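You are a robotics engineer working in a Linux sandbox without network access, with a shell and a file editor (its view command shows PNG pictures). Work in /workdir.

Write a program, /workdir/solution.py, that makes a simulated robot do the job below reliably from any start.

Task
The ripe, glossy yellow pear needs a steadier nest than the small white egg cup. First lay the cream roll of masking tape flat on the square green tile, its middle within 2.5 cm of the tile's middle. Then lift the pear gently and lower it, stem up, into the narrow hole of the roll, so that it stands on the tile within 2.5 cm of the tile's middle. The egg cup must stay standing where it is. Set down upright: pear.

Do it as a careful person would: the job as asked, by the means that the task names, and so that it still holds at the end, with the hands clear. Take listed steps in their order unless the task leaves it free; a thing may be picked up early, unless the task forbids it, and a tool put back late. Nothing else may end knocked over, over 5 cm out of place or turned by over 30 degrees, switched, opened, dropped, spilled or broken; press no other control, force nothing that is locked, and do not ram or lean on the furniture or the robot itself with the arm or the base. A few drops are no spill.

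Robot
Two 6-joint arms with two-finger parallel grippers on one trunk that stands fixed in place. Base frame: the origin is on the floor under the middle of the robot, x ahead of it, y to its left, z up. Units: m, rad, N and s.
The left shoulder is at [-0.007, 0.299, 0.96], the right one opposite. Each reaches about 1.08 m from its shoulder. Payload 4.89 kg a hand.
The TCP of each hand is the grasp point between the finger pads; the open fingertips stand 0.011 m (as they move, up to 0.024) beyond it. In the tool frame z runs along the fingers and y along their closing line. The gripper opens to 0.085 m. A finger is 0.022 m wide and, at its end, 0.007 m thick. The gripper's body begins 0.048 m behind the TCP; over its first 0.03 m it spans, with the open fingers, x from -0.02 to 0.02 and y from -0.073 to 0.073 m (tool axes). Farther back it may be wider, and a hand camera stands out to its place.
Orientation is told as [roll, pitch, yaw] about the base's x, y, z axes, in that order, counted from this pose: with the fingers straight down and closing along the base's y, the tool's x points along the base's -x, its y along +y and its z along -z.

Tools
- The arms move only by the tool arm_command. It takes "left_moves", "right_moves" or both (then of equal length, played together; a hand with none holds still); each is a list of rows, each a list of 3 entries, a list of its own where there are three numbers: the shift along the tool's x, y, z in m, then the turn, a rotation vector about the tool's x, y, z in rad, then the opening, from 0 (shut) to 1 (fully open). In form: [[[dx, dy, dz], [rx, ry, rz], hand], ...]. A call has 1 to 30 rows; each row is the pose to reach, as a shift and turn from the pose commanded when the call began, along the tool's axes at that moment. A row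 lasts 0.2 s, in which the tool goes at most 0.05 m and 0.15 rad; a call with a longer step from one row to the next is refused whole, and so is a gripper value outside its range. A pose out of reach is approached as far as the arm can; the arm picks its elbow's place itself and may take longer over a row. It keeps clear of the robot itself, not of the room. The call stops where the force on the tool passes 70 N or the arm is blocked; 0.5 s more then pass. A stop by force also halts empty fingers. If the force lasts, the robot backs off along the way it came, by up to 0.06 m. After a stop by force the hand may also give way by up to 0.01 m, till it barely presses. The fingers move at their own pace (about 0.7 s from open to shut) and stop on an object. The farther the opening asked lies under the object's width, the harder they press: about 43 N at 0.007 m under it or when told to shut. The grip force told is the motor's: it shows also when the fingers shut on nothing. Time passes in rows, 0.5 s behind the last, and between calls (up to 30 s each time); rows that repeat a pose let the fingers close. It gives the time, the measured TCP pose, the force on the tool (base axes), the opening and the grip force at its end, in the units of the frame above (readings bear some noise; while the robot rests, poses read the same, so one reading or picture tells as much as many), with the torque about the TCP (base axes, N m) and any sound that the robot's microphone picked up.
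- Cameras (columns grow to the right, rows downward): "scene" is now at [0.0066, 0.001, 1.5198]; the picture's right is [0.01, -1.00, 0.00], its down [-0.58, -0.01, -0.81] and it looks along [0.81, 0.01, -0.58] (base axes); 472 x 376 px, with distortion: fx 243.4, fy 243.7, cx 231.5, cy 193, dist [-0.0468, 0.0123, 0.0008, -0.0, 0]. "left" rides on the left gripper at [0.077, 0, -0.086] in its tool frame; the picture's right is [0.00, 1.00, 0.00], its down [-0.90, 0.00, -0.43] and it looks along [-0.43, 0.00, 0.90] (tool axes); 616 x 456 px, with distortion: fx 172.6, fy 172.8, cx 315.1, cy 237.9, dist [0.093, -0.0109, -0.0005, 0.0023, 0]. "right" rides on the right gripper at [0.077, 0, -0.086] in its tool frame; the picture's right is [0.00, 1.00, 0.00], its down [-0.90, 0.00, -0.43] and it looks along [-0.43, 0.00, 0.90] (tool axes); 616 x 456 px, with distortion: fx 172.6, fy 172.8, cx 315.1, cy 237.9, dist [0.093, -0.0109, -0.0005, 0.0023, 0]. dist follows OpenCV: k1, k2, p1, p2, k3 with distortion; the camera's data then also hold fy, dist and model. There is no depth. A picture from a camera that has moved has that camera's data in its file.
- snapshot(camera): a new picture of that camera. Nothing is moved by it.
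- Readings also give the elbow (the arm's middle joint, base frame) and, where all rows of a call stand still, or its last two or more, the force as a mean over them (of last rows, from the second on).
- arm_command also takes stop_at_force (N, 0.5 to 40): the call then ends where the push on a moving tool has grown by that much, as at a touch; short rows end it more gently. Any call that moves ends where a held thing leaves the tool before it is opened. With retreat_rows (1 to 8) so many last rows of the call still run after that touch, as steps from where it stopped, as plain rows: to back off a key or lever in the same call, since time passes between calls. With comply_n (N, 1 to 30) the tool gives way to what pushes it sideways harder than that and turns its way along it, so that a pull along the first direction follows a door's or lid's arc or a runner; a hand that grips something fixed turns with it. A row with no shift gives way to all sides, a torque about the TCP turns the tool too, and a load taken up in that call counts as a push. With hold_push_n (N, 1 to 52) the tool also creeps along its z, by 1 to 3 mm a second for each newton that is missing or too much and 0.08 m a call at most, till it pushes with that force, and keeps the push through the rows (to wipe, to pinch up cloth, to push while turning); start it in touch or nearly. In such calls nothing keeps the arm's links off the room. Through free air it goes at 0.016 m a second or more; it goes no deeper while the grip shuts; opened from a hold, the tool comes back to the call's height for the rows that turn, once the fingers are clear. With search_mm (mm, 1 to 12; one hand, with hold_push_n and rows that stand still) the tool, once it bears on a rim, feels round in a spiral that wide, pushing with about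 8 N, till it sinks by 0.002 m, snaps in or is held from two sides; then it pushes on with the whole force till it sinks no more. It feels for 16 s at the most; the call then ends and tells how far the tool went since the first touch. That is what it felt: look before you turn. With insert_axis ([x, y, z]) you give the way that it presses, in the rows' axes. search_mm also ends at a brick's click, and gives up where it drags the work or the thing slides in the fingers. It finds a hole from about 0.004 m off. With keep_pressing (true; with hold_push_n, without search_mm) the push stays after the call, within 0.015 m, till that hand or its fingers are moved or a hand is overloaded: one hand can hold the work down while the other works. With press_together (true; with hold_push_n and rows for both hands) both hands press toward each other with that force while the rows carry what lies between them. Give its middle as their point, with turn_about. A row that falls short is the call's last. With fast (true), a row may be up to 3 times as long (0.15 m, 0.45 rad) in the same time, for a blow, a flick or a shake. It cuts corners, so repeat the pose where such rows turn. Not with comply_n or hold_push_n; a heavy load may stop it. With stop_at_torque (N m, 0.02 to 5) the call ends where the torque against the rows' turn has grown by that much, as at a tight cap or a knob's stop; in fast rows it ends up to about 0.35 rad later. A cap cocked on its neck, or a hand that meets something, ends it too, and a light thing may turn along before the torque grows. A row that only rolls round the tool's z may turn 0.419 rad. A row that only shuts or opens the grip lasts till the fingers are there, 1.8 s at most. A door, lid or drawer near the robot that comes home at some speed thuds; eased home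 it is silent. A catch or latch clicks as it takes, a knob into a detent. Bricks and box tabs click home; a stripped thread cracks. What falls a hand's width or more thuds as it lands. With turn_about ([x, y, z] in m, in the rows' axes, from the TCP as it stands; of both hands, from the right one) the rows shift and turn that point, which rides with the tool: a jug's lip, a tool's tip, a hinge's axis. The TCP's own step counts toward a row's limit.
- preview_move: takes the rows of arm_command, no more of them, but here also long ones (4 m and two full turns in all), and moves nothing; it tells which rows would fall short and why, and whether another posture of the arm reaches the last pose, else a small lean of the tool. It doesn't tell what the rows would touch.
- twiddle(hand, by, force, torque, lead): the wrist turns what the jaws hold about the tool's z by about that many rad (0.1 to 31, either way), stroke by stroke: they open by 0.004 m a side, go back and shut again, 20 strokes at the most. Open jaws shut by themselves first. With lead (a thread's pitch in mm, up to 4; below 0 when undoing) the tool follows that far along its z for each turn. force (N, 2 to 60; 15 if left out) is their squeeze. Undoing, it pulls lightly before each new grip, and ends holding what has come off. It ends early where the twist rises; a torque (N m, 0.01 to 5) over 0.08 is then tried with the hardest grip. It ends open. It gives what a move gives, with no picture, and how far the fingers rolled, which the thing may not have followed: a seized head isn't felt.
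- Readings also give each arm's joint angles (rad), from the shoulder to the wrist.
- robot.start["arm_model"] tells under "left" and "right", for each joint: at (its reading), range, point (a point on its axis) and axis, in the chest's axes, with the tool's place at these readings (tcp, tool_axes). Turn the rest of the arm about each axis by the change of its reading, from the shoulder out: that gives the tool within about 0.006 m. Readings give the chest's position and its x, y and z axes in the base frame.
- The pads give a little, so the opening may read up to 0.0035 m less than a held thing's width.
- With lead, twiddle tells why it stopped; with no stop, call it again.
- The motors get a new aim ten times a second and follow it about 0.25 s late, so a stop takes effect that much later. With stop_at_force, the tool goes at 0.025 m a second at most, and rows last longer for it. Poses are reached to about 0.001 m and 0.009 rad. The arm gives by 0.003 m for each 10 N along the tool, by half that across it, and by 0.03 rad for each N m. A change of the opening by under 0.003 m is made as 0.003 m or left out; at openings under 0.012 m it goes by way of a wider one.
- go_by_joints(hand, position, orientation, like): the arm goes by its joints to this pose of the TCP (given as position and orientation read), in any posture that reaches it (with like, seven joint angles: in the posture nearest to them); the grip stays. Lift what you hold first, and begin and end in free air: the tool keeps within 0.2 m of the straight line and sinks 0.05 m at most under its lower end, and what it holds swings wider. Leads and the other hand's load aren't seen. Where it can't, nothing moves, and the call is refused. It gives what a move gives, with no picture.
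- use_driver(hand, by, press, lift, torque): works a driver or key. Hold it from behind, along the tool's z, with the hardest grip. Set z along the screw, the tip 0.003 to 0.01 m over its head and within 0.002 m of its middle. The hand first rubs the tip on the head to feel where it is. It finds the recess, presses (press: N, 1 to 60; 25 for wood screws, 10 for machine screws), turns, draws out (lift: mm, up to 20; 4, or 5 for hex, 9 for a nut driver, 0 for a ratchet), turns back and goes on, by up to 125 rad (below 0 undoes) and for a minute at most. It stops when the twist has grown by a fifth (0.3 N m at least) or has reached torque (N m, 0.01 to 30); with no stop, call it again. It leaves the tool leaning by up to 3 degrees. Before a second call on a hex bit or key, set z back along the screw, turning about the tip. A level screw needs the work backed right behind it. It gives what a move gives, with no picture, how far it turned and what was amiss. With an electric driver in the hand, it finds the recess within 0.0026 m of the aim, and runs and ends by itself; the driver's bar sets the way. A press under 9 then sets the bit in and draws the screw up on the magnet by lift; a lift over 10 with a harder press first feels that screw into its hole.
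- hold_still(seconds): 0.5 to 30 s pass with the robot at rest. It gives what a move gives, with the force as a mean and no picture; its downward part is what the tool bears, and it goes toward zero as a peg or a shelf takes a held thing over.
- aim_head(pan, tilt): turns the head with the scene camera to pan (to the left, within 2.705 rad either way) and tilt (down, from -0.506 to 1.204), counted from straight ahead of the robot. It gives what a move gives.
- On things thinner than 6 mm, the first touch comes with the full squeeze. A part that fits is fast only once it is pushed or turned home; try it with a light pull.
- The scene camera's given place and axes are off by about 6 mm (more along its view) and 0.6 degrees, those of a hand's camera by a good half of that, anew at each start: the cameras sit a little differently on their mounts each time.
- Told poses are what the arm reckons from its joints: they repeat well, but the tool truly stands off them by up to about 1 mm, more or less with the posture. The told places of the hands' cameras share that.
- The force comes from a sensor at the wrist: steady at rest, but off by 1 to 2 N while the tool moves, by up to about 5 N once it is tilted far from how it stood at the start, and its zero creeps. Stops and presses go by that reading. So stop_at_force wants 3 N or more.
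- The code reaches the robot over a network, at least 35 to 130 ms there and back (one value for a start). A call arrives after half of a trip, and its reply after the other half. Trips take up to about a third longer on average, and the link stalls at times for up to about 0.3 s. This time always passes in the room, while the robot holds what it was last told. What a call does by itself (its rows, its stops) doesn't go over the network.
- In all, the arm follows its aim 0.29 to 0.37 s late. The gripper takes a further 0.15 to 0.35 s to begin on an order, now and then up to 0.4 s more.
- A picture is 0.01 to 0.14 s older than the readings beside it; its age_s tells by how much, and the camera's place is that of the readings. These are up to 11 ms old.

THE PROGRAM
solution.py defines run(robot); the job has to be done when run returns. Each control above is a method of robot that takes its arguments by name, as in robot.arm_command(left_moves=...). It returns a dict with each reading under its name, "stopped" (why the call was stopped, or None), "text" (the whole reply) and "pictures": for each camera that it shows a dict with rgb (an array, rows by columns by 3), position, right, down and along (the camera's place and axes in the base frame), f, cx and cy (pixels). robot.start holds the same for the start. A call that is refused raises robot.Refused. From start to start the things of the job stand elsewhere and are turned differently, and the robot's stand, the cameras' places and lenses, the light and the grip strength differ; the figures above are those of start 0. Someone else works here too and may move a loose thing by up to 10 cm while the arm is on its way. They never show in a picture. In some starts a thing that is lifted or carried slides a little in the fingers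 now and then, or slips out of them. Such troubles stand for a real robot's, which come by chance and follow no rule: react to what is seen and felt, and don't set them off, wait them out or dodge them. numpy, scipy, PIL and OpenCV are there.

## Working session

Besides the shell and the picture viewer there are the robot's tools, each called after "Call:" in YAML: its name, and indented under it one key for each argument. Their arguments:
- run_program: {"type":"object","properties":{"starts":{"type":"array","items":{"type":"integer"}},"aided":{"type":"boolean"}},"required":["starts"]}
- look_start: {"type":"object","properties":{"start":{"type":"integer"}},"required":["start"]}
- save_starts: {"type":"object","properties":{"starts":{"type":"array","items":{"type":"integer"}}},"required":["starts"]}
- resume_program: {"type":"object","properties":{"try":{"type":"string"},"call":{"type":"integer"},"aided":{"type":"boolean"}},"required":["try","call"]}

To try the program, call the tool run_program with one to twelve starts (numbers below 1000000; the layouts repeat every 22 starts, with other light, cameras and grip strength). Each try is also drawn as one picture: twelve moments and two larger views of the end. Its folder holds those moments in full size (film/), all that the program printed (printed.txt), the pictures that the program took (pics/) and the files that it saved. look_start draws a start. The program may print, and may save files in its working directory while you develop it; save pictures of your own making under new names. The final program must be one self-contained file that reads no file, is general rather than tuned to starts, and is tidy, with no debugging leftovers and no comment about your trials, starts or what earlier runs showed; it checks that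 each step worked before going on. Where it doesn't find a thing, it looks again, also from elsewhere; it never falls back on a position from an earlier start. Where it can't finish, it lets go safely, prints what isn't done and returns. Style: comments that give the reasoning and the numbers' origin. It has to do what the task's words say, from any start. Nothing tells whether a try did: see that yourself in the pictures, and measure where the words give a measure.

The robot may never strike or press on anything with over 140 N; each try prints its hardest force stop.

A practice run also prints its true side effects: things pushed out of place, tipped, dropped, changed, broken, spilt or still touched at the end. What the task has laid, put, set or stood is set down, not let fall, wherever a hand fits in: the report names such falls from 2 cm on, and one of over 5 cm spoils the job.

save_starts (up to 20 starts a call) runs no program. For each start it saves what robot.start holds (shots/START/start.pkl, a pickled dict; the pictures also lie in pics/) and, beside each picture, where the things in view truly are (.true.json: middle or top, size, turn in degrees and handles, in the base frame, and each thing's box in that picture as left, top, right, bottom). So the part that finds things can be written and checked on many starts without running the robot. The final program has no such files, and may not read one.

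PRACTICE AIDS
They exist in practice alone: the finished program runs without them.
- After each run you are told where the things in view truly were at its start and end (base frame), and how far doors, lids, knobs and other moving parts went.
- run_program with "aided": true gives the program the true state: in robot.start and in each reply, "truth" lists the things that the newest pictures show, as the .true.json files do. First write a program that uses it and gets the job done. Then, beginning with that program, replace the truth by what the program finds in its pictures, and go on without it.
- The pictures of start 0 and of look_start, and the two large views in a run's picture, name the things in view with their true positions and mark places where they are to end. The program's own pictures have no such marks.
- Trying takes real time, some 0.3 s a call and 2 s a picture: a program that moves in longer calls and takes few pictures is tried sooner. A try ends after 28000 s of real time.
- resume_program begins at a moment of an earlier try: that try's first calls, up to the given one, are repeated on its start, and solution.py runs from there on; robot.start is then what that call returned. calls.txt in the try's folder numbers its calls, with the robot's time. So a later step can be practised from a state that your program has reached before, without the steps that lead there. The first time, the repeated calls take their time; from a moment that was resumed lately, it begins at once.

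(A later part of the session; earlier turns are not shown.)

```bash
cd /workdir/dev && cat p2_arm.py
```

```text
# ---------------------------------------------------------------- arms

FULL_OPENING, GRIP_STEP = 0.085, 0.0032        # the jaws make no step under 3 mm
# Link lengths of the robot's arm model. The arm is used up to 9 mm short of straight.
UPPER_ARM, FOREARM, STRETCH = 0.425, 0.392, 0.808
WRIST_OFFSET, WRIST_LINK, WRIST_TO_TCP = 0.134, 0.100, 0.242
# Spheres (x, y, z, radius; tool axes) that cover the gripper's body, its camera and the wrist.
HAND = np.array([(0, -0.05, -0.065, 0.025), (0, 0.05, -0.065, 0.025), (0, 0, -0.08, 0.032),
                 (0, 0, -0.12, 0.045), (0, 0, -0.18, 0.045), (0, 0, -WRIST_TO_TCP, 0.06),
                 (0.078, -0.015, -0.10, 0.028), (0.078, 0.015, -0.10, 0.028)])


class Setback(Exception):
    """A step didn't work out, but the job can be taken up again after a fresh look."""


class Post(NamedTuple):
    """Something that stands on the worktop, as an upright cylinder."""
    top: np.ndarray
    radius: float


def attitude(yaw, lean):
    """Tool axes: fingers down, then swung forward by `lean`, then turned left by `yaw`."""
    return turn(UP * yaw) @ turn([0, -lean, 0]) @ np.diag([-1.0, 1.0, -1.0])


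def rotvec(axes):
    return Rotation.from_matrix(axes).as_rotvec()


def between(start, end, pace, eased=True):
    """Poses along the straight way, at most `pace` metres and 0.11 rad apart."""
    shift, swing = end.at - start.at, rotvec(start.axes.T @ end.axes)
    steps = max(np.linalg.norm(shift) / pace, np.linalg.norm(swing) / 0.11, 0.5)
    shares = np.linspace(0, 1, int(np.ceil(steps * (1.5 if eased else 1))) + 1)[1:]
    if eased:
        shares = shares ** 2 * (3 - 2 * shares)
    return [start.nudged(share * np.r_[shift, swing]) for share in shares]


def clearance(spheres, posts, floor):
    """The least gap between these spheres and the posts or a level floor."""
    centres, radii = spheres[:, :3], spheres[:, 3]
    gaps = [centres[:, 2] - floor]
    for top, radius in posts:
        beside = np.hypot(*(centres - top)[:, :2].T) - radius
        above = centres[:, 2] - top[2]
        gaps.append(np.hypot(np.maximum(beside, 0), np.maximum(above, 0)))
    return float((np.min(gaps, axis=0) - radii).min())


class Arm:
    """One arm with its gripper and camera."""

    def __init__(self, robot, side):
        self.robot, self.side, self.reading = robot, side, robot.start
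        self.sign = 1 if side == "left" else -1
        self.shoulder = np.add(robot.start["chest position"], robot.start["arm_model"][side]["point"][0])
        # Rows count from the commanded pose, which the readings only scatter around.
        self.aim, self.opening = self.pose, min(self.read("width"), FULL_OPENING)
        self.mount, self.calibrated = np.zeros(6), False

    def read(self, name):
        return self.reading[f"{self.side}_{name}"]

    @property
    def pose(self):
        axes = Rotation.from_euler("xyz", self.read("orientation")).as_matrix() @ attitude(0, 0)
        return Pose(np.array(self.read("position"), float), axes)

    def look(self):
        return View(self.robot.snapshot(camera=self.side)["pictures"][self.side], self.mount)

    def bearing(self, point):
        """The shoulder's pan that brings the wrist over a point; the wrist sits on the inner side."""
        out = point - self.shoulder
        aside = np.arcsin(min(WRIST_OFFSET / np.hypot(*out[:2]), 1))
        return np.arctan2(out[1], out[0]) + self.sign * aside

    def limbs(self, pose, opening):
        """Spheres that cover the arm from the forearm on, and how much reach it has to spare."""
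        wrist = pose.point((0, 0, -WRIST_TO_TCP))
        pan = self.bearing(wrist)
        across = np.array([-np.sin(pan), np.cos(pan), 0])
        link = wrist + WRIST_LINK * unit(np.cross(across, pose.axes[:, 2]))
        end = link + self.sign * WRIST_OFFSET * across
        length, ahead = np.linalg.norm(end - self.shoulder), unit(end - self.shoulder)
        along = (UPPER_ARM ** 2 - FOREARM ** 2 + length ** 2) / (2 * length)
        rise = np.sqrt(max(UPPER_ARM ** 2 - along ** 2, 0))
        elbow = self.shoulder + along * ahead + rise * np.cross(ahead, across)
        arm = [link, (link + end) / 2] + [end + share * (elbow - end) for share in (0, 0.2, 0.4, 0.6)]
        fingers = [(0, side * (opening / 2 + out), z, radius) for side in (-1, 1)
                   for out, z, radius in ((0.003, 0.008, 0.012), (0.012, -0.025, 0.018))]
        hand = np.vstack([fingers, HAND])
        spheres = np.vstack([np.c_[pose.point(hand[:, :3]), hand[:, 3]], np.c_[arm, np.full(6, 0.06)]])
        return spheres, STRETCH - length

    def play(self, path, **options):
        """Go through these poses, one a row. Tells whether the arm came to the end of them."""
        for first in range(0, len(path), 30):
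            poses = path[first:first + 30]
            steps = [self.aim.inverse() @ pose for pose in poses]
            rows = [[step.at.tolist(), rotvec(step.axes).tolist(), self.opening / FULL_OPENING]
                    for step in steps]
            self.reading = self.robot.arm_command(**{f"{self.side}_moves": rows}, **options)
            off = self.pose.inverse() @ poses[-1]
            miss = max(np.linalg.norm(off.at), 0.1 * np.linalg.norm(rotvec(off.axes)))
            self.aim = self.pose if self.reading["stopped"] or miss > 0.003 else poses[-1]
            if self.reading["stopped"] or miss > 0.012:
                return False
        return True

    def move(self, *poses, pace=0.045):
        legs = zip((self.aim,) + poses, poses)
        if not self.play([pose for start, end in legs for pose in between(start, end, pace)]):
            raise Setback(f"the {self.side} arm fell short ({self.reading['stopped'] or 'no reach'})")

    def feel(self, pose, force, pace):
        """Move towards a pose until something pushes back. Tells whether something did.
        A stop comes 0.25 s late and the arm gives 0.3 mm a newton, so each millimetre of
        `pace` adds some 4 N."""
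        return not self.play(between(self.aim, pose, pace, eased=False), stop_at_force=force)

    def grip(self, opening):
        self.opening = float(np.clip(opening, 0, FULL_OPENING))
        self.play([self.aim])
```

```bash
cd /workdir/dev && cat p3_job.py
```

```text
# ---------------------------------------------------------------- the job

# A hold tells how one thing is handled. `seat` is the height of the thing's middle above its
# target's once it is down, `carry` that of its underside above the worktop on the way, and
# `widths` what the jaws may read with it between them. `body` covers it with spheres.

class RollHold:
    """The roll is wider than the jaws open, so it is pinched by its wall from above."""
    thing, target = Roll, Tile
    seat, carry = (Tile.height + Roll.height) / 2, 0.066     # clears low things by the sink
    opening, widths, press = 0.045, (0.008, 0.026), 6.0
    body = np.array([(0.03 * np.cos(a), 0.03 * np.sin(a), 0, 0.025) for a in np.arange(8) * np.pi / 4])

    @staticmethod
    def grips():
        """(cost, tool in the thing's frame). Leaning adds reach, but lets the roll swing."""
        wall = (Roll.radius + Roll.hole) / 2 - 0.001
        return [(3 * lean, Pose(np.array([0, side * wall, 0.016]), attitude(0, lean)))
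                for lean in (0, 0.1, 0.2, 0.3, 0.45, 0.6) for side in (-1, 1)]

    @staticmethod
    def backed_off(tool):
        return tool.shifted(UP * 0.065)

    @staticmethod
    def squeeze(arm):
        arm.grip(0)

    @staticmethod
    def release(arm):
        arm.grip(0.04)


class PearHold:
    """The pear is taken at a slant, as the palm has no room for its neck. The smooth, tapering
    neck gives no hold, so the pads' lowest corners reach just past the widest part of the belly."""
    thing, target = Pear, Roll
    seat, carry = (Pear.height - Roll.height) / 2, 0.080     # 2 cm over the rims of cup and roll
    opening, widths, press = FULL_OPENING, (0.052, 0.072), 3.5
    body = np.array([(0, 0, Pear.belly, Pear.radius), (0, 0, 0.035, 0.018)])

    @staticmethod
    def grips():
        corner = np.array([0.011, 0, 0.018])        # of a pad at the pear's width, in tool axes
        return [(2 * abs(lean - 0.75), Pose(UP * -0.022 - attitude(0, lean) @ corner, attitude(0, lean)))
                for lean in (0.75, 0.85, 0.95, 1.05)]

    @staticmethod
    def backed_off(tool):
        return tool.shifted(-0.075 * tool.axes[:, 2])

    @staticmethod
    def squeeze(arm):
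        """Close to a light hold, far short of shut. Pear and pads give 6 mm under it, and the
        jaws hunt if asked for an opening within that give, so the first step goes past it.
        Each further one is the smallest that the jaws make, and adds up to 12 N."""
        arm.grip(0.074)
        for opening in np.arange(0.0565, 0.046, -GRIP_STEP):
            arm.grip(opening)
            if arm.read("gripper_force") > 15:
                break

    @staticmethod
    def release(arm):
        """The fingers don't fit into the hole beside the pear. With their tips on the rim they
        ease off, so that it slides the last of the way down between the pads."""
        while arm.read("gripper_force") > 2 and arm.opening < 0.07:
            arm.grip(arm.opening + GRIP_STEP)
        arm.grip(0.079)


@dataclass
class Load:
    """A thing in a hand: its pose in the tool's frame, and where it was taken from."""
    arm: Arm
    hold: type
    held: Pose
    origin: Pose

    @property
    def pose(self):
        return self.arm.aim @ self.held

    @property
    def gripped(self):
        low, high = self.hold.widths
        return low < self.arm.read("width") < high and self.arm.read("gripper_force") > 4

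    def look(self):
        """The hand's picture. The roll may have swung or slid, so its seat is measured anew.
        The pear's tip is hidden by the palm, and a slide shows in the jaws' readings instead."""
        view = self.arm.look()
        if self.hold.thing is Roll:
            seen, share = track(view, Roll, self.pose, (0.005, 0.005, 0.15))
            if share > 0.4:
                self.held = self.arm.aim.inverse() @ seen
        return view


def standing(pear):
    """The pear's neck is crooked by 4 degrees, and it settles in the cup towards that side.
    So its base's axis is that much nearer to the vertical than the outline's."""
    lean = rotvec(tipping(pear.axes[:, 2]))
    return Pose(pear.at, turn(lean * max(1 - 0.07 / max(pear.tilt, 1e-6), 0)))


class Job:
    def __init__(self, robot):
        self.robot = robot
        self.arms = [Arm(robot, "left"), Arm(robot, "right")]
        self.poses = {}                               # each thing's pose as last seen
        self.worktop, self.worktop_doubt = 0.9, 0.04  # a usual worktop, until it is measured
        self.cup = None
        self.load = None

    # -- planning

    def posts(self, *ignored):
        posts = [] if self.cup is None else [Post(self.cup, 0.027)]
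        if Roll in self.poses and Roll not in ignored:
            posts.append(Post(self.poses[Roll].at + UP * Roll.height / 2, Roll.radius))
        if Pear in self.poses and Pear not in ignored:
            posts.append(Post(self.poses[Pear].at + UP * 0.065, Pear.radius + 0.005))    # with its stem
        return posts

    def room(self, arm, tool, opening, ignored=(), floor=0.0):
        """The gap that the arm and its load would keep from everything; -1 if out of reach."""
        spheres, spare = arm.limbs(tool, opening)
        if self.load and self.load.arm is arm:
            body = self.load.hold.body
            spheres = np.vstack([spheres, np.c_[(tool @ self.load.held).point(body[:, :3]), body[:, 3]]])
        return clearance(spheres, self.posts(*ignored), self.worktop + floor) if spare > 0 else -1.0

    def easiest(self, arm, hold, pose, grip):
        """A round thing can be held from any side. Gives the cost and the tool pose of the best."""
        best = (np.inf, None)
        facing = np.arctan2(-grip.axes[0, 1], grip.axes[1, 1])
        for yaw in np.linspace(-1.5, 1.5, 31):
            tool = pose @ Pose(np.zeros(3), turn(UP * (yaw - facing))) @ grip
            spheres, spare = arm.limbs(tool, hold.opening)
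            # The fingers are meant to come close to the thing, its target and the worktop.
            gap = min(clearance(spheres[:4], self.posts(hold.thing, hold.target), self.worktop - 0.02),
                      clearance(spheres[4:], self.posts(hold.thing), self.worktop))
            spare = min(spare, arm.limbs(tool.shifted(UP * 0.04), hold.opening)[1])
            if spare > 0 and gap > 0.004:
                cost = 0.1 * (yaw - arm.bearing(pose.at)) ** 2 + 40 * max(0.025 - gap, 0) + 10 * max(0.02 - spare, 0)
                best = min(best, (cost, tool), key=lambda option: option[0])
        return best

    def goal(self, hold):
        return Pose(self.poses[hold.target].at + UP * hold.seat, np.eye(3))

    def plan(self, hold, arms):
        """The arm and the grip that suit both the thing and its goal, and where to take it."""
        options = []
        for arm, (cost, grip) in product(arms, hold.grips()):
            if cost < min((option[0] for option in options), default=np.inf):
                taking, tool = self.easiest(arm, hold, self.poses[hold.thing], grip)
                if tool is not None:
                    options.append((cost + taking + self.easiest(arm, hold, self.goal(hold), grip)[0], arm, tool))
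        cost, arm, tool = min(options, key=lambda option: option[0], default=(np.inf, None, None))
        if not np.isfinite(cost):
            raise Setback(f"no hand can bring the {hold.thing.name} to the {hold.target.name}")
        return arm, tool

    def route(self, arm, end):
        """Waypoints to `end`: straight if that is clear, else over the top. Unknown low things
        are passed with 6 cm between them and the worktop, or as much as the two ends keep."""
        start = arm.aim
        needed = min(0.012, *(self.room(arm, pose, arm.opening, floor=0.048) for pose in (start, end))) - 0.003
        lowest = min(start.at[2], end.at[2])
        for height in (None, *(lowest + np.arange(0.02, 0.3, 0.03))):
            via = [] if height is None else [pose.shifted(UP * (height - pose.at[2]))
                                             for pose in (start, end) if pose.at[2] < height]
            if len(via) == 1 and abs(start.at[2] - end.at[2]) < 1e-9:
                continue
            stops = [start, *via, end]
            path = [pose for a, b in zip(stops, stops[1:]) for pose in between(a, b, 0.02, eased=False)]
            if all(self.room(arm, pose, arm.opening, floor=0.048) >= needed for pose in path):
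                return stops[1:]
        raise Setback(f"the {arm.side} arm has no clear way")

    def go(self, arm, end):
        for other in self.arms:
            if other is not arm:
                self.park(other)
        arm.move(*self.route(arm, end), pace=0.03 if self.load else 0.045)

    def park(self, arm):
        """High up and well to the side, out of the head's view of the worktop."""
        rest = Pose(arm.shoulder + (0.34, 0.06 * arm.sign, 0.26), attitude(0, 0))
        if np.linalg.norm(arm.aim.at - rest.at) > 0.02:
            arm.move(*self.route(arm, rest))

    # -- looking

    def look_at(self, arm, point, swing=0.0, lean=0.0, distance=0.17):
        """A hand's picture of a point, from as near the asked viewpoint as is free; None if none is."""
        for more, back in sorted(product((0, 0.2, 0.4, 0.6, 0.8), (0, 0.03, 0.06, 0.1)),
                                 key=lambda change: change[0] + 5 * change[1]):
            axes = attitude(np.clip(arm.bearing(point) + swing, -1.5, 1.5), min(lean + more, 1.0))
            # 4.5 cm to the camera's side of the fingers, the point shows in the picture's middle.
            tool = Pose(point - axes @ (0.045, 0, distance + back), axes)
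            if self.room(arm, tool, FULL_OPENING, floor=0.04) > 0.025:
                self.go(arm, tool)
                return arm.look()
        return None

    def see(self, view, thing):
        """Find a thing in a view and note its pose. Tells whether it showed."""
        if view is None:
            return False
        level = (self.worktop + thing.rise, max(self.worktop_doubt, 0.008))
        pose = detect(view, thing, *level, self.poses.get(thing))
        if pose is None and thing is Tile and Tile not in self.poses and Roll in self.poses:
            pose = detect(view, Tile, *level, self.poses[Roll].shifted(UP * -RollHold.seat))
        if pose is not None:
            self.note(thing, pose)
        return pose is not None

    def note(self, thing, pose):
        self.poses[thing] = pose if thing is Tile else Pose(pose.at, tipping(pose.axes[:, 2]))
        if thing is Pear:
            # The egg cup is 0.062 m high, and the pear's round base sits in its mouth.
            self.cup = np.array([*pose.point(UP * Pear.belly)[:2], self.worktop + 0.062])

    def wide_views(self):
        """Ever more pictures of the worktop: by the head, then by each hand from above."""
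        for arm in self.arms:
            self.park(arm)
        for pan, tilt in ((0, 0.62), (-0.5, 0.62), (0.5, 0.62)):
            self.robot.aim_head(pan=pan, tilt=tilt)
            yield View(self.robot.snapshot(camera="scene")["pictures"]["scene"], np.zeros(6))
        for arm, (x, y) in product(self.arms, ((0.6, 0.05), (0.6, 0.4), (0.75, 0.2))):
            self.go(arm, Pose(np.array([x, y * arm.sign, self.worktop + 0.34]), attitude(0, 0.5)))
            yield arm.look()

    def survey(self, things):
        missing = list(things)
        for view in self.wide_views():
            missing = [thing for thing in missing if not self.see(view, thing)]
            if not missing:
                return
        raise Setback("the " + " and the ".join(thing.name for thing in missing) + " can't be found")

    def nearest_arm(self, thing):
        return min(self.arms, key=lambda arm: apart(arm.shoulder, self.poses[thing].at))

    def find(self, arm, thing):
        """See a thing from close by, where it was last, or else wherever it shows from afar."""
        def confirmed():
            for swing in (0, -0.8, 0.8):
                view = self.look_at(arm, self.poses[thing].at, swing, {Roll: 0, Tile: 0.6, Pear: 0.8}[thing])
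                if self.see(view, thing):
                    return view
            del self.poses[thing]
            return None

        if thing in self.poses and (view := confirmed()):
            return view
        for wide in self.wide_views():
            if self.see(wide, thing) and (view := confirmed()):
                return view
        raise Setback(f"the {thing.name} can't be found")

    def measure_nest(self, arm):
        """Measure roll and tile from all round, as the roll hides most of the tile from any one side.
        The first time, this also reveals the camera's seating error. That matters for the pear: it
        leaves the open jaws 8 mm a side and has to be gripped to 2 mm in height."""
        viewpoints = [(-0.7, 0.8, 0.14), (0, 0.8, 0.17), (0.7, 0.8, 0.14)]
        if not arm.calibrated:
            viewpoints = [(-1.2, 0, 0.13), *viewpoints, (1.2, 0, 0.13)]
        views = [self.find(arm, Roll)]
        views += [view for spot in viewpoints if (view := self.look_at(arm, self.poses[Roll].at, *spot))]
        if not any(self.see(view, Tile) for view in views[::-1]):
            del self.poses[Tile]
            raise Setback("the tile doesn't show by the roll")
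        mount = arm.mount.copy()
        roll, tile = fit([Sighting(thing, self.poses[thing], (0.02, 0.02, thing.wobble), views)
                          for thing in (Roll, Tile)], (20, 12, 8, 5, 3, 2), None if arm.calibrated else arm.mount)
        if len(views) < 3 or min(support(view, Roll, roll) for view in views) < 0.5:
            arm.mount[:] = mount
            raise Setback("the views of the roll don't agree")
        self.note(Roll, roll)
        self.note(Tile, tile)
        arm.calibrated = True
        return views

    # -- handling

    def line_up(self, hold, arm, views):
        """Hover before the thing until it is seen where the hand expects it. Gives the grip's pose."""
        thing = hold.thing
        for _ in range(4):
            before, tool = self.poses[thing], self.plan(hold, [arm])[1]
            self.go(arm, hold.backed_off(tool))
            view = arm.look()
            if not self.see(view, thing):
                raise Setback(f"the {thing.name} is no longer where it was")
            if np.linalg.norm(self.poses[thing].at - before.at) < 0.015:
                if views:
                    self.note(thing, standing(fit([Sighting(thing, before, (0.01, 0.003, 0.2), views + [view])], (8, 6, 4, 3))[0]))
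                return self.poses[thing] @ before.inverse() @ tool
            if views:
                break
        raise Setback(f"the {thing.name} has moved")

    def take(self, hold, arm, views=()):
        """Come to the thing, see that it is between the fingers, grip it and lift it."""
        thing = hold.thing
        arm.grip(hold.opening)
        tool = self.line_up(hold, arm, views)
        arm.move(hold.backed_off(tool))
        touched = arm.feel(tool, 5.0, 0.004)
        origin = self.poses[thing]
        seen, share = track(arm.look(), thing, origin, (0.005, 0.005, 0.01))
        if touched or share < 0.4 or np.linalg.norm(seen.at - origin.at) > 0.015:
            arm.move(hold.backed_off(arm.aim), pace=0.015)
            raise Setback(f"the {thing.name} isn't clear between the fingers")
        self.load = Load(arm, hold, arm.aim.inverse() @ origin, origin)
        del self.poses[thing]
        hold.squeeze(arm)
        # The first 5 mm show whether the grip holds, while the thing can only settle back.
        for rise, pace in ((0.005, 0.002), (self.headroom() - 0.005, 0.01)):
            self.check_grip()
            arm.move(arm.aim.shifted(UP * max(rise, 0)), pace=pace)
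        self.check_grip()

    def headroom(self):
        """How far the load has to rise to its carrying height."""
        hold = self.load.hold
        return self.worktop + hold.carry + hold.thing.height / 2 - self.load.pose.at[2]

    def check_grip(self):
        if not self.load.gripped:
            raise Setback(f"the {self.load.hold.thing.name} isn't firmly in the hand")

    def hover(self, goal):
        """Carry the load to above `goal`, and turn it as upright as the arm's reach allows."""
        arm, hold, pose = self.load.arm, self.load.hold, self.load.pose
        rise = max(self.worktop + hold.carry + hold.thing.height / 2 - goal.at[2], 0.02)
        for share in (1, 0.6, 0.3, 0):
            taken_for_upright = Pose(pose.at, tipping(share * pose.axes[:, 2] + (1 - share) * UP))
            tool = self.easiest(arm, hold, goal, taken_for_upright.inverse() @ arm.aim)[1]
            if tool is not None:
                self.go(arm, tool.shifted(UP * rise))
                return self.check_grip()
        raise Setback(f"the {arm.side} hand can't reach the place for the {hold.thing.name}")

    def deliver(self):
        """Carry the load over its target, look again there, and set it down."""
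        hold = self.load.hold
        self.load.look()
        for _ in range(4):
            self.hover(self.goal(hold))
            if not self.see(self.load.look(), hold.target):
                raise Setback(f"the {hold.target.name} is no longer where it was")
            if apart(self.load.pose.at, self.goal(hold).at) < 0.01:
                return self.set_down(self.goal(hold))
        raise Setback(f"the {hold.thing.name} can't be brought over the {hold.target.name}")

    def set_down(self, goal):
        """Lower the load until it, or a fingertip, touches; then open and draw back."""
        arm, hold = self.load.arm, self.load.hold
        # It is the widest part that has to meet the hole, or to be centred on the tile.
        widest = (0, 0, hold.body[0, 2])
        shift = goal.point(widest) - self.load.pose.point(widest)
        tool = arm.aim.shifted(shift)
        arm.move(arm.aim.shifted(shift * (1, 1, 0)), pace=0.01)
        if not (arm.feel(tool.shifted(UP * 0.028), hold.press, 0.003)
                or arm.feel(tool.shifted(UP * -0.015), hold.press, 0.0015)):
            raise Setback(f"the {hold.thing.name} found nothing to stand on")
        self.check_grip()
        self.poses[hold.thing], self.load = goal, None
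        hold.release(arm)
        arm.move(hold.backed_off(arm.aim), pace=0.015)

    # -- steps

    def check(self):
        """Whether the roll is laid and whether the pear stands in it, by fresh pictures.
        The pear has 4 mm of play in the hole, so the roll is held to 15 of the 25 mm allowed."""
        if apart(self.poses[Roll].at, self.poses[Tile].at) > 0.05:
            return False, False
        views = self.measure_nest(self.nearest_arm(Pear))
        roll = self.poses[Roll]
        if apart(roll.at, self.poses[Tile].at) > 0.015 or roll.tilt > 0.08:
            return False, False
        self.worktop, self.worktop_doubt = roll.at[2] - Roll.rise - Tile.height, 0.002
        if apart(self.poses[Pear].at, roll.at) > 0.05:
            return True, False
        neck = fit([Sighting(Neck, self.goal(PearHold), (0.004, 0.002, 0.2), views[1:])], (12, 8, 5, 3))[0]
        return True, np.mean([support(view, Neck, neck) for view in views[1:]]) > 0.45 and neck.tilt < 0.3

    def lay_roll(self):
        arm = self.plan(RollHold, self.arms)[0]
        view = self.find(arm, Tile)
        self.worktop, self.worktop_doubt = self.poses[Tile].at[2] - Tile.rise, 0.006
        if apart(self.poses[Pear].at, self.poses[Tile].at) < 0.25:
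            self.see(view, Pear)
        self.find(arm, Roll)
        self.take(RollHold, arm)
        self.deliver()

    def nest_pear(self):
        arm = self.nearest_arm(Pear)
        arm.grip(FULL_OPENING)
        views = [self.find(arm, Pear)]
        rough = self.poses[Pear]
        views += [self.look_at(arm, rough.at, swing, 0.9, 0.12) for swing in (-0.6, 0.6)]
        views = [view for view in views if view]
        level = rough.shifted(UP * (self.worktop + Pear.rise - rough.at[2]))
        pear = fit([Sighting(Pear, level, (0.02, 0.003, 0.2), views)], (14, 10, 6, 4, 3))[0]
        if min(support(view, Pear, pear) for view in views) < 0.5:
            raise Setback("the views of the pear don't agree")
        self.note(Pear, standing(pear))
        self.take(PearHold, arm, views)
        self.deliver()

    def recover(self):
        """After a setback: put back what is still held, or free a hand that has lost its load."""
        if self.load and self.load.gripped:
            self.hover(self.load.origin)
            self.set_down(self.load.origin)
        elif self.load:
            arm, hold, self.load = self.load.arm, self.load.hold, None
            arm.grip(hold.opening)
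            arm.move(hold.backed_off(arm.aim), pace=0.015)

    def do(self):
        for _ in range(5):
            try:
                missing = [thing for thing in (Roll, Tile, Pear) if thing not in self.poses]
                if missing:
                    self.survey(missing)
                laid, nested = self.check()
                if nested:
                    print("Done")
                    break
                if laid:
                    self.nest_pear()
                else:
                    self.lay_roll()
            except Setback as setback:
                print(f"Setback: {setback}.")
                self.recover()
        for arm in self.arms:
            self.park(arm)


def run(robot):
    Job(robot).do()
```

```bash
cd /workdir/dev && cat p9_dev.py summ.py; python3 summ.py 016
```

```text
# ======================= development wrapper (not part of the final program)
import pickle as _pk, traceback as _tb, builtins as _bi, sys as _sys, time as _time
_T = {}
def _log(*a):
    with open('log.txt', 'a') as f: _bi.print(*a, file=f)
def print(*a):
    _log('PRINT', *a); _bi.print(*a)
def _r(x, n=3): return np.round(np.array(x, float), n).tolist()
_NM = {'roll': 'masking tape roll', 'tile': 'wall tile', 'pear': 'pear', 'cup': 'egg cup'}
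class _Proxy:
    def __init__(s, robot):
        s.r = robot; s.start = robot.start; s.Refused = robot.Refused; s.n = 0; s.k = 0; s.note(robot.start)
    def note(s, r):
        t = r.get('truth')
        if t:
            for x in (t.get('things', []) if isinstance(t, dict) else t):
                o = _T.get(x['name'])
                if x['name'] in _NM.values() and (o is None or np.linalg.norm(np.subtract(o['centre'], x['centre'])) > 0.0015 or abs(o.get('tilt', 0) - x.get('tilt', 0)) > 1):
                    _log('      truth', x['name'], x['centre'], x.get('tilt'))
                    _T[x['name']] = x
                elif x['name'] in _NM.values(): _T[x['name']] = x
    def __getattr__(s, name):
        def call(**kw):
            f = _sys._getframe(1); st = []
            while f and len(st) < 6:
                if f.f_code.co_name not in ('play', '<listcomp>', 'run', '_run', 'do', '<module>', '<genexpr>'): st.append(f.f_code.co_name)
                if f.f_code.co_name == 'do': break
                f = f.f_back
            r = getattr(s.r, name)(**kw); s.k += 1; w = '<'.join(st[:4])
            if name == 'snapshot':
                s.n += 1; c = kw['camera']; _log(f'{s.k} snap{s.n:02d}', c, w); s.note(r)
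                _pk.dump(dict(pic=r['pictures'][c], T=dict(_T), mount={a.side: a.mount.copy() for a in _JOB[0].arms}.get(c)), open(f'snap{s.n:02d}_{c}_{[x for x in st if x not in ("look","look_at","confirmed")][0]}.pkl', 'wb'))
            elif name == 'arm_command':
                h = 'left' if 'left_moves' in kw else 'right'
                _log(f"{s.k} t{r['t']:.0f} {h[0].upper()} {w} n{len(kw[h+'_moves'])}", _r(r[h+'_position']), _r(r[h+'_orientation'], 2), 'F', _r(r[h+'_wrist_force'], 1), 'w', r[h+'_width'], r[h+'_gripper_force'], (r['stopped'] or '')[:90], *[l for l in r['text'].split('\n') if 'sound' in l.lower() or 'heard' in l.lower()])
            else: _log(s.k, name, kw)
            return r
        return call
_JOB = []
def _err(thing, pose):
    t = _T.get(_NM.get(thing.name))
    return '' if t is None or pose is None else 'err %s tilt %.0f:%s' % (_r((pose.at - t['centre']) * 1000, 1), np.degrees(pose.tilt), t.get('tilt'))
_detect, _fit, _track = detect, fit, track
_depth = [0]
def detect(view, thing, *a, **k):
    _depth[0] += 1; p = _detect(view, thing, *a, **k); _depth[0] -= 1
    _log('      detect', thing.__name__, None if p is None else (_r(p.at), round(float(support(view, thing, p)), 2)), _err(thing, p)); return p
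def fit(sightings, *a, **k):
    ps = _fit(sightings, *a, **k)
    if not _depth[0]:
        for s, p in zip(sightings, ps): _log('      fit', s.thing.__name__, _r(p.at), _r([support(v, s.thing, p) for v in s.views], 2), _err(s.thing, p))
    return ps
def run(robot):
    t0 = _time.process_time()
    job = Job(_Proxy(robot)); _JOB[:] = [job]
    try: job.do()
    except Exception: _log(_tb.format_exc()); _bi.print(_tb.format_exc()[-600:])
    _log('cpu', round(_time.process_time() - t0, 1), 'mounts', [_r(a.mount * 1000, 1) for a in job.arms])
import sys,glob,re,numpy as np
for d in sorted(glob.glob(f'/workdir/runs/{sys.argv[1]}_start*'),key=lambda x:int(x.split('start')[-1])):
    L=open(d+'/log.txt').read().split('\n'); o=[]
    for i,l in enumerate(L):
        if 'PRINT' in l and 'Done' not in l: o.append('!'+l[6:60])
        if 'Traceback' in l: o.append('!!CRASH')
        if 'left the tool' in l and 'PRINT' not in l: o.append('!left:'+l.split()[0])
        if 'fit Pear' in l and i+1<len(L) and 'move<take' in L[i+1]: o.append('pear'+l[l.index('err')+3:].replace(', ',','))
        if 'squeeze<take<nest' in l and 'squeeze' not in L[i+1]: o.append('grip'+l[l.index(' w ')+2:].rstrip())
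        if 'release<set_down' in l and 'release' not in L[i-1]:
            p=L[i-1]; m=re.findall(r'\[([^\]]*)\]',p); o.append('dn'+m[0].split(',')[2]+p[p.index(' w ')+2:].split(' stopped')[0])
        if 'look<deliver<nest' in l:
            f=[x for x in L[i+1:i+5] if 'fit Pear' in x]
            if f: o.append('h'+f[0][f[0].index('tilt')+4:])
        if 'fit Neck' in l: o.append('neck'+l[l.index('] [')+1:].replace(', ',','))
    print(d.split('start')[-1],'|'.join(o))
1 dn 0.968 0.0161 32.2|pear [-1.3,0.3,0.3] tilt 12:7|grip 0.0619 17.8|dn 0.998 0.0619 19.1|neck [0.46,0.45,0.65] err [-2.3,-1.3,-2.9] tilt 4:0
11 dn 0.977 0.0133 40.0|pear [-0.5,1.8,-0.4] tilt 13:7|grip 0.0619 23.3|dn 0.998 0.0619 23.4|neck [0.99,1.0,0.94] err [0.4,1.5,-0.2] tilt 4:0
13 dn 0.967 0.0125 32.8|pear [-2.2,0.4,-0.4] tilt 11:7|grip 0.0589 19.5|dn 0.991 0.0589 20.2|neck [0.94,0.88,0.82] err [-2.9,0.1,-0.2] tilt 7:5
14 dn 0.967 0.0123 22.7|pear [-1.8,-0.2,1.0] tilt 11:7|grip 0.0609 19.9|dn 0.994 0.0605 14.4|neck [1.0,1.0,1.0] err [-1.4,1.7,0.6] tilt 3:0
15 dn 0.963 0.0135 42.0|pear [-1.6,-0.4,1.0] tilt 12:7|grip 0.0611 19.2|dn 0.998 0.0603 16.0|neck [0.93,0.99,0.89] err [-2.6,-0.3,0.4] tilt 3:0
16 dn 0.969 0.0152 38.0|pear [1.6,1.2,-0.0] tilt 14:6|grip 0.0624 21.2|dn 0.998 0.062 20.2|neck [0.94,0.93,0.72] err [1.8,0.7,-0.1] tilt 5:0
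17 dn 0.974 0.0124 33.9|pear [-1.3,1.1,-0.6] tilt 12:7|grip 0.0616 16.3|dn 0.998 0.0616 15.6|neck [1.0,0.91,0.96] err [-1.0,2.1,-0.4] tilt 3:0
18 dn 0.961 0.016 23.9|pear [-0.4,1.7,-0.4] tilt 13:7|grip 0.0605 16.4|dn 0.994 0.0599 16.2|neck [0.84,0.84,0.82] err [1.0,1.6,-0.1] tilt 4:0
19 dn 0.974 0.0137 42.9|pear [0.8,-0.5,0.5] tilt 22:17|grip 0.0612 28.0|dn 0.998 0.0605 20.5|neck [0.98,0.97,0.9] err [1.7,0.6,0.6] tilt 4:0
20 dn 0.968 0.0128 26.7|pear [-0.2,-1.0,0.6] tilt 11:7|grip 0.062 18.4|dn 0.998 0.0624 17.1|neck [0.95,1.0,0.95] err [0.1,-1.8,0.5] tilt 5:0
21 dn 0.972 0.0124 29.7|pear [0.2,1.1,-0.6] tilt 13:7|grip 0.0624 17.3|dn 1.001 0.0624 16.8|neck [1.0,0.95,0.99] err [1.1,-0.1,0.5] tilt 3:2
27 dn 0.966 0.0156 26.7|pear [1.5,-0.8,0.3] tilt 11:7|grip 0.0616 24.2|dn 0.998 0.0612 22.9|!left:64|neck [0.98,1.0,0.96] err [0.6,-1.8,0.2] tilt 5:0
```

```bash
cd /workdir/runs && for s in 15 16 21 11 17 20 19; do echo == $s; grep -A12 'feel<set_down<deliver<nest' 016_start$s/log.txt | tail -n +2 | grep -E 'release|truth pear|feel' | cut -c1-170; done
```

```text
== 15
61 t114 R feel<set_down<deliver<nest_pear n29 [0.601, -0.212, 0.998] [-0.0, -0.75, 0.1] F [-0.4, 0.5, -3.4] w 0.0603 16.0 stopped in row 6 (right hand): the force on the 
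62 t116 R grip<release<set_down<deliver n1 [0.602, -0.211, 0.999] [-0.0, -0.75, 0.1] F [-0.5, 0.1, 0.0] w 0.0595 0.0 
63 t118 R grip<release<set_down<deliver n1 [0.602, -0.211, 0.999] [-0.0, -0.75, 0.1] F [-0.6, -0.2, -0.5] w 0.0796 0.1 
      truth pear [0.602, -0.21, 0.977] 0
== 16
61 t119 R feel<set_down<deliver<nest_pear n29 [0.818, -0.112, 0.998] [0.0, -0.75, 0.2] F [-0.8, -0.7, -3.3] w 0.062 20.2 stopped in row 7 (right hand): the force on the t
62 t121 R grip<release<set_down<deliver n1 [0.818, -0.112, 0.998] [0.0, -0.75, 0.2] F [-0.6, -0.5, -2.2] w 0.0632 11.4 
63 t122 R grip<release<set_down<deliver n1 [0.818, -0.112, 0.998] [0.0, -0.75, 0.2] F [-1.3, 0.0, -0.2] w 0.0628 0.3 
64 t124 R grip<release<set_down<deliver n1 [0.818, -0.112, 0.998] [0.0, -0.75, 0.2] F [-1.1, -0.1, -1.6] w 0.0796 0.0 
      truth pear [0.824, -0.111, 0.977] 0
== 21
61 t110 R feel<set_down<deliver<nest_pear n29 [0.736, -0.044, 1.001] [0.01, -0.75, 0.29] F [0.3, 0.1, -0.8] w 0.0624 16.8 stopped in row 6 (right hand): the force on the 
62 t111 R grip<release<set_down<deliver n1 [0.736, -0.044, 1.001] [0.0, -0.75, 0.29] F [0.3, -0.7, -0.7] w 0.0632 9.5 
63 t113 R grip<release<set_down<deliver n1 [0.736, -0.044, 1.001] [0.0, -0.75, 0.3] F [0.1, 0.3, 0.6] w 0.0632 0.1 
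64 t114 R grip<release<set_down<deliver n1 [0.736, -0.044, 1.001] [0.0, -0.75, 0.29] F [-0.3, 0.5, -0.3] w 0.0792 0.0 
      truth pear [0.745, -0.045, 0.978] 2
== 11
61 t113 R feel<set_down<deliver<nest_pear n29 [0.815, -0.099, 0.998] [0.0, -0.74, 0.2] F [0.2, -3.0, -0.1] w 0.0619 23.4 stopped in row 6 (right hand): the force on the t
62 t114 R grip<release<set_down<deliver n1 [0.815, -0.099, 0.998] [-0.0, -0.75, 0.2] F [-0.4, -2.9, 0.7] w 0.0629 15.1 
63 t116 R grip<release<set_down<deliver n1 [0.815, -0.099, 0.999] [-0.0, -0.75, 0.2] F [-0.1, -2.9, 1.1] w 0.0629 0.1 
64 t118 R grip<release<set_down<deliver n1 [0.815, -0.099, 0.999] [-0.0, -0.75, 0.2] F [0.0, -3.1, 1.2] w 0.0796 0.1 
      truth pear [0.823, -0.095, 0.977] 0
== 17
61 t110 R feel<set_down<deliver<nest_pear n29 [0.713, -0.089, 0.998] [0.0, -0.75, 0.3] F [1.9, 0.2, -3.3] w 0.0616 15.6 stopped in row 6 (right hand): the force on the to
62 t111 R grip<release<set_down<deliver n1 [0.713, -0.088, 0.998] [0.0, -0.75, 0.3] F [1.6, -0.2, -3.9] w 0.0628 8.1 
63 t113 R grip<release<set_down<deliver n1 [0.713, -0.088, 0.998] [0.0, -0.75, 0.3] F [1.4, 0.6, -0.1] w 0.0628 0.3 
64 t114 R grip<release<set_down<deliver n1 [0.713, -0.088, 0.998] [0.0, -0.75, 0.3] F [2.0, 0.3, -1.8] w 0.0788 0.1 
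      truth pear [0.718, -0.085, 0.977] 0
== 20
61 t116 R feel<set_down<deliver<nest_pear n29 [0.745, -0.055, 0.998] [0.01, -0.75, 0.29] F [-1.6, 0.1, 0.2] w 0.0624 17.1 stopped in row 7 (right hand): the force on the 
62 t118 R grip<release<set_down<deliver n1 [0.745, -0.055, 0.998] [-0.0, -0.75, 0.3] F [-1.1, -1.0, 0.4] w 0.0633 10.5 
63 t120 R grip<release<set_down<deliver n1 [0.745, -0.056, 0.999] [0.0, -0.75, 0.3] F [-1.2, -0.6, 1.9] w 0.0628 1.1 
64 t121 R grip<release<set_down<deliver n1 [0.745, -0.056, 0.998] [0.0, -0.75, 0.3] F [-1.4, -0.2, 0.4] w 0.0788 0.0 
      truth pear [0.751, -0.056, 0.977] 0
== 19
61 t117 R feel<set_down<deliver<nest_pear n29 [0.719, -0.109, 0.998] [0.0, -0.75, 0.3] F [-2.5, -0.7, -0.2] w 0.0605 20.5 stopped in row 6 (right hand): the force on the 
62 t119 R grip<release<set_down<deliver n1 [0.719, -0.109, 0.999] [0.0, -0.75, 0.3] F [-1.3, -0.9, 0.6] w 0.06 0.4 
63 t120 R grip<release<set_down<deliver n1 [0.719, -0.109, 0.999] [0.0, -0.75, 0.3] F [-1.5, -0.7, -0.2] w 0.0792 0.1 
      truth pear [0.723, -0.109, 0.977] 0
```

```bash
cd /workdir/runs && cat 016_start13/log.txt | cut -c1-190; ls 016_start13
```

```text
      truth masking tape roll [0.646, 0.275, 0.947] 2
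      truth wall tile [0.755, -0.156, 0.924] 0
      truth pear [0.879, -0.413, 1.028] 7
      truth egg cup [0.883, -0.416, 0.951] 0
1 t4 L move<park<wide_views<survey n14 [0.401, 0.48, 1.22] [0.0, 0.0, 0.0] F [0.0, -0.3, -0.1] w 0.0853 0.0 
2 t6 R move<park<wide_views<survey n7 [0.399, -0.48, 1.22] [0.0, 0.0, 0.0] F [0.4, 0.3, 1.0] w 0.0853 0.1 
3 aim_head {'pan': 0, 'tilt': 0.62}
4 snap01 scene wide_views<survey
      detect Roll ([0.642, 0.281, 0.957], 1.0) err [-3.7, 6.2, 9.6] tilt 1:2
      detect Tile ([0.76, -0.147, 0.929], 1.0) err [4.8, 8.9, 5.3] tilt 0:0
      detect Pear ([0.91, -0.418, 1.022], 1.0) err [30.8, -4.6, -5.7] tilt 10:7
5 t12 L move<go<look_at<confirmed n23 [0.709, -0.118, 1.095] [-0.0, -0.6, -0.53] F [1.7, 2.6, -2.3] w 0.0853 0.1 
6 snap02 left look<look_at<confirmed<find
      detect Tile ([0.755, -0.155, 0.921], 1.0) err [0.2, 0.7, -3.1] tilt 1:0
7 t16 L move<go<look_at<confirmed n14 [0.688, 0.281, 1.126] [0.0, -0.0, -0.01] F [0.1, -0.4, 0.1] w 0.0853 0.1 
8 snap03 left look<look_at<confirmed<find
      detect Roll ([0.643, 0.276, 0.945], 1.0) err [-3.2, 0.7, -2.2] tilt 1:2
9 t17 L grip<take<lay_roll n1 [0.688, 0.281, 1.126] [0.0, -0.0, -0.01] F [0.1, -0.3, 0.1] w 0.0452 0.1 
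10 t19 L move<go<line_up<take n4 [0.643, 0.32, 1.026] [0.01, 0.01, -0.0] F [0.0, -0.3, 0.2] w 0.0452 0.2 
11 snap04 left look<line_up<take<lay_roll
      detect Roll ([0.644, 0.275, 0.944], 0.9) err [-2.0, 0.3, -2.8] tilt 1:2
12 t20 L move<take<lay_roll n1 [0.644, 0.319, 1.026] [0.02, -0.01, -0.0] F [-0.3, -0.5, 0.3] w 0.0452 0.0 
13 t24 L feel<take<lay_roll n17 [0.644, 0.319, 0.96] [0.02, -0.01, -0.0] F [-0.2, -0.2, 0.1] w 0.0452 0.1 
14 snap05 left look<take<lay_roll
      fit Roll [0.644, 0.275, 0.944] [0.74] err [-1.7, 0.4, -3.0] tilt 1:2
15 t26 L grip<squeeze<take<lay_roll n1 [0.644, 0.32, 0.961] [0.02, -0.01, -0.0] F [-0.7, 0.3, 1.7] w 0.0128 32.9 
16 t27 L move<take<lay_roll n4 [0.643, 0.32, 0.965] [0.02, -0.01, -0.0] F [-0.2, -0.1, -1.6] w 0.0128 32.9 
17 t29 L move<take<lay_roll n9 [0.644, 0.319, 1.024] [0.02, -0.01, -0.0] F [-0.4, 0.1, -1.7] w 0.0128 32.6 
18 snap06 left look<look<deliver<lay_roll
      truth masking tape roll [0.645, 0.277, 1.011] 2
      fit Roll [0.645, 0.278, 1.005] [0.62] err [-0.2, 1.2, -6.1] tilt 3:2
19 t35 L move<go<hover<deliver n23 [0.734, -0.119, 1.025] [-0.02, 0.01, 0.49] F [-0.1, 0.1, -1.1] w 0.0128 32.8 
20 snap07 left look<look<deliver<lay_roll
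      truth masking tape roll [0.755, -0.157, 1.013] 2
      fit Roll [0.754, -0.156, 1.006] [0.7] err [-1.5, 1.4, -6.6] tilt 2:2
      detect Tile ([0.752, -0.156, 0.921], 0.33) err [-2.9, 0.0, -3.0] tilt 1:0
21 t36 L move<set_down<deliver<lay_roll n1 [0.733, -0.119, 1.026] [-0.02, 0.01, 0.5] F [-0.1, 0.0, -1.1] w 0.0128 32.8 
22 t39 L feel<set_down<deliver<lay_roll n10 [0.733, -0.119, 0.998] [-0.02, 0.01, 0.5] F [-0.1, 0.2, -1.0] w 0.0128 33.2 
23 t44 L feel<set_down<deliver<lay_roll n29 [0.733, -0.12, 0.967] [-0.02, 0.02, 0.5] F [0.5, -0.3, 0.4] w 0.0125 32.8 stopped in row 25 (left hand): the force on the tool changed by as much 
24 t46 L grip<release<set_down<deliver n1 [0.733, -0.12, 0.967] [-0.02, 0.02, 0.5] F [-0.1, 0.2, 0.5] w 0.04 0.0 
25 t48 L move<set_down<deliver<lay_roll n7 [0.733, -0.12, 1.032] [-0.02, 0.01, 0.5] F [-0.1, 0.2, -0.2] w 0.04 0.1 
26 t53 L move<park<go<look_at n24 [0.401, 0.48, 1.22] [0.0, -0.0, -0.0] F [-0.1, -0.4, 0.0] w 0.04 0.0 
27 t57 R move<go<look_at<confirmed n18 [0.795, -0.147, 1.12] [0.0, -0.0, 0.18] F [-0.3, -0.4, 0.4] w 0.0853 0.1 
28 snap08 right look<look_at<confirmed<find
      truth masking tape roll [0.754, -0.157, 0.953] 0
      detect Roll ([0.755, -0.156, 0.952], 0.99) err [1.5, 0.8, -0.7] tilt 1:0
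29 t62 R move<go<look_at<measure_nest n17 [0.778, -0.194, 1.082] [-0.0, 0.0, -1.02] F [0.1, 0.5, 0.5] w 0.0853 0.1 
30 snap09 right look<look_at<measure_nest<check
31 t65 R move<go<look_at<measure_nest n13 [0.694, -0.122, 1.083] [0.0, -0.8, -0.52] F [0.8, -0.7, -1.2] w 0.0853 0.0 
32 snap10 right look<look_at<measure_nest<check
33 t68 R move<go<look_at<measure_nest n10 [0.666, -0.172, 1.103] [0.0, -0.8, 0.18] F [0.4, -0.3, -1.9] w 0.0853 0.0 
34 snap11 right look<look_at<measure_nest<check
35 t70 R move<go<look_at<measure_nest n10 [0.71, -0.209, 1.082] [0.0, -0.8, 0.88] F [-0.6, 0.6, -2.1] w 0.0853 0.1 
36 snap12 right look<look_at<measure_nest<check
37 t74 R move<go<look_at<measure_nest n13 [0.763, -0.111, 1.083] [0.0, -0.0, 1.38] F [0.2, -0.6, -0.1] w 0.0853 0.0 
38 snap13 right look<look_at<measure_nest<check
      detect Tile None 
      detect Tile ([0.756, -0.153, 0.923], 0.45) err [0.8, 2.5, -1.0] tilt 1:0
      fit Roll [0.753, -0.156, 0.952] [0.99, 1.0, 0.99, 1.0, 1.0, 1.0] err [-0.6, 1.0, -0.9] tilt 1:0
      fit Tile [0.754, -0.155, 0.923] [0.12, 0.1, 0.45, 0.25, 0.45, 0.08] err [-1.1, 0.9, -1.2] tilt 1:0
39 t75 R grip<nest_pear n1 [0.763, -0.111, 1.083] [0.0, -0.01, 1.38] F [0.3, -0.2, -0.3] w 0.0853 0.1 
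40 t81 R move<go<look_at<confirmed n24 [0.82, -0.403, 1.173] [0.01, -0.8, -0.16] F [0.2, 0.1, -1.6] w 0.0853 0.1 
41 snap14 right look<look_at<confirmed<find
      detect Pear ([0.879, -0.413, 1.026], 1.0) err [0.4, 0.2, -2.2] tilt 10:7
42 t84 R move<go<look_at<nest_pear n9 [0.83, -0.367, 1.134] [0.0, -0.9, -0.75] F [1.2, -0.8, -0.2] w 0.0853 0.1 
43 snap15 right look<look_at<nest_pear
44 t88 R move<go<look_at<nest_pear n17 [0.819, -0.44, 1.135] [0.0, -0.9, 0.44] F [0.1, 0.4, -2.5] w 0.0853 0.0 
45 snap16 right look<look_at<nest_pear
      fit Pear [0.877, -0.413, 1.028] [1.0, 1.0, 0.93] err [-2.2, 0.5, -0.3] tilt 11:7
46 t89 R grip<take<nest_pear n1 [0.819, -0.44, 1.135] [0.0, -0.9, 0.44] F [-0.1, 0.4, -2.5] w 0.0853 0.0 
47 t91 R move<go<line_up<take n9 [0.816, -0.399, 1.073] [0.01, -0.88, -0.2] F [0.4, -0.3, -1.5] w 0.0853 0.1 
48 snap17 right look<line_up<take<nest_pear
      detect Pear ([0.876, -0.413, 1.027], 0.98) err [-2.6, 0.4, -0.5] tilt 14:7
      fit Pear [0.877, -0.413, 1.028] [1.0, 1.0, 0.95, 0.96] err [-2.2, 0.4, -0.4] tilt 11:7
49 t92 R move<take<nest_pear n1 [0.816, -0.399, 1.073] [0.01, -0.88, -0.2] F [0.3, -0.5, -1.6] w 0.0853 0.2 
50 t96 R feel<take<nest_pear n19 [0.872, -0.411, 1.025] [0.01, -0.88, -0.2] F [0.0, -0.1, -1.4] w 0.0853 0.0 
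51 snap18 right look<take<nest_pear
      fit Pear [0.878, -0.413, 1.028] [0.67] err [-0.8, -0.4, 0.1] tilt 7:7
52 t98 R grip<squeeze<take<nest_pear n1 [0.872, -0.411, 1.025] [0.01, -0.88, -0.2] F [-0.3, -0.3, -1.3] w 0.0745 0.0 
53 t99 R grip<squeeze<take<nest_pear n1 [0.872, -0.411, 1.025] [0.01, -0.88, -0.2] F [-0.4, 0.3, -1.3] w 0.0612 14.4 
54 t101 R grip<squeeze<take<nest_pear n1 [0.872, -0.411, 1.025] [0.01, -0.88, -0.21] F [-0.2, -0.3, -1.4] w 0.0589 19.5 
55 t102 R move<take<nest_pear n4 [0.872, -0.411, 1.03] [0.01, -0.88, -0.21] F [0.3, -0.4, -3.9] w 0.0589 20.1 
56 t104 R move<take<nest_pear n3 [0.871, -0.411, 1.045] [0.01, -0.88, -0.21] F [0.8, -0.5, -4.1] w 0.0589 19.3 
57 snap19 right look<look<deliver<nest_pear
      truth pear [0.879, -0.412, 1.047] 9
58 t108 R move<go<hover<deliver n15 [0.748, -0.156, 1.047] [0.0, -0.75, 0.2] F [0.2, -0.6, -3.3] w 0.0589 20.0 
59 snap20 right look<look<deliver<nest_pear
      truth pear [0.755, -0.154, 1.048] 2
      detect Roll ([0.754, -0.156, 0.952], 0.85) err [-0.3, 1.1, -1.3] tilt 1:0
60 t108 R move<set_down<deliver<nest_pear n1 [0.748, -0.156, 1.046] [0.0, -0.75, 0.2] F [0.4, -0.6, -3.5] w 0.0589 20.1 
61 t112 R feel<set_down<deliver<nest_pear n15 [0.748, -0.156, 1.002] [0.0, -0.75, 0.2] F [0.1, 0.0, -3.4] w 0.0589 19.9 
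62 t115 R feel<set_down<deliver<nest_pear n29 [0.748, -0.156, 0.991] [0.0, -0.75, 0.2] F [0.1, -0.5, -3.1] w 0.0589 20.2 stopped in row 10 (right hand): the force on the tool changed by as m
63 t116 R grip<release<set_down<deliver n1 [0.749, -0.156, 0.991] [0.0, -0.75, 0.2] F [0.7, -0.4, -1.2] w 0.0597 9.4 
64 t118 R grip<release<set_down<deliver n1 [0.748, -0.156, 0.992] [0.0, -0.75, 0.2] F [1.0, 0.0, 0.3] w 0.0603 4.0 
65 t119 R grip<release<set_down<deliver n1 [0.748, -0.156, 0.991] [0.0, -0.75, 0.2] F [1.6, 0.4, 0.6] w 0.0629 0.1 
66 t122 R grip<release<set_down<deliver n1 [0.748, -0.156, 0.993] [0.0, -0.75, 0.2] F [-0.7, -0.4, 1.5] w 0.0795 0.2 
67 t124 R move<set_down<deliver<nest_pear n8 [0.698, -0.166, 1.046] [0.0, -0.75, 0.2] F [0.6, -0.5, -2.0] w 0.0792 0.0 
68 t127 R move<go<look_at<confirmed n12 [0.797, -0.148, 1.122] [0.0, 0.0, 0.19] F [-0.1, -0.3, 0.1] w 0.0792 0.1 
69 snap21 right look<look_at<confirmed<find
      truth masking tape roll [0.744, -0.156, 0.953] 0
      truth pear [0.742, -0.157, 0.977] 5
      detect Roll ([0.743, -0.156, 0.952], 1.0) err [-1.3, 0.3, -0.9] tilt 2:0
70 t130 R move<go<look_at<measure_nest n15 [0.682, -0.122, 1.082] [0.01, -0.8, -0.51] F [1.2, -1.1, -0.6] w 0.0792 0.0 
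71 snap22 right look<look_at<measure_nest<check
72 t133 R move<go<look_at<measure_nest n10 [0.653, -0.173, 1.102] [0.01, -0.8, 0.18] F [0.3, -0.2, -2.1] w 0.0792 0.0 
73 snap23 right look<look_at<measure_nest<check
74 t136 R move<go<look_at<measure_nest n10 [0.699, -0.21, 1.082] [0.0, -0.81, 0.89] F [-1.0, 0.5, -2.4] w 0.0792 0.1 
75 snap24 right look<look_at<measure_nest<check
      detect Tile ([0.754, -0.155, 0.922], 0.2) err [-0.9, 1.5, -2.2] tilt 1:0
      fit Roll [0.743, -0.156, 0.952] [1.0, 0.83, 0.86, 0.84] err [-0.8, 0.2, -1.2] tilt 0:0
      fit Tile [0.754, -0.155, 0.923] [0.1, 0.15, 0.15, 0.22] err [-0.8, 0.9, -1.4] tilt 1:0
      fit Neck [0.739, -0.157, 0.977] [0.94, 0.88, 0.82] err [-2.9, 0.1, -0.2] tilt 7:5
PRINT Done
76 t141 R move<park n17 [0.401, -0.482, 1.218] [0.01, 0.0, 0.0] F [0.6, -0.1, -0.1] w 0.0792 0.0 
cpu 3.7 mounts [[0.0, 0.0, 0.0, 0.0, 0.0, 0.0], [0.5, -2.1, -1.2, -1.1, 0.6, -1.4]]
calls.txt
film
film.png
log.txt
pics
printed.txt
snap01_scene_wide_views.pkl
snap02_left_find.pkl
snap03_left_find.pkl
snap04_left_line_up.pkl
snap05_left_take.pkl
snap06_left_deliver.pkl
snap07_left_deliver.pkl
snap08_right_find.pkl
snap09_right_measure_nest.pkl
snap10_right_measure_nest.pkl
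snap11_right_measure_nest.pkl
snap12_right_measure_nest.pkl
snap13_right_measure_nest.pkl
snap14_right_find.pkl
snap15_right_nest_pear.pkl
snap16_right_nest_pear.pkl
snap17_right_line_up.pkl
snap18_right_take.pkl
snap19_right_deliver.pkl
snap20_right_deliver.pkl
snap21_right_find.pkl
snap22_right_measure_nest.pkl
snap23_right_measure_nest.pkl
snap24_right_measure_nest.pkl
solution.py
```

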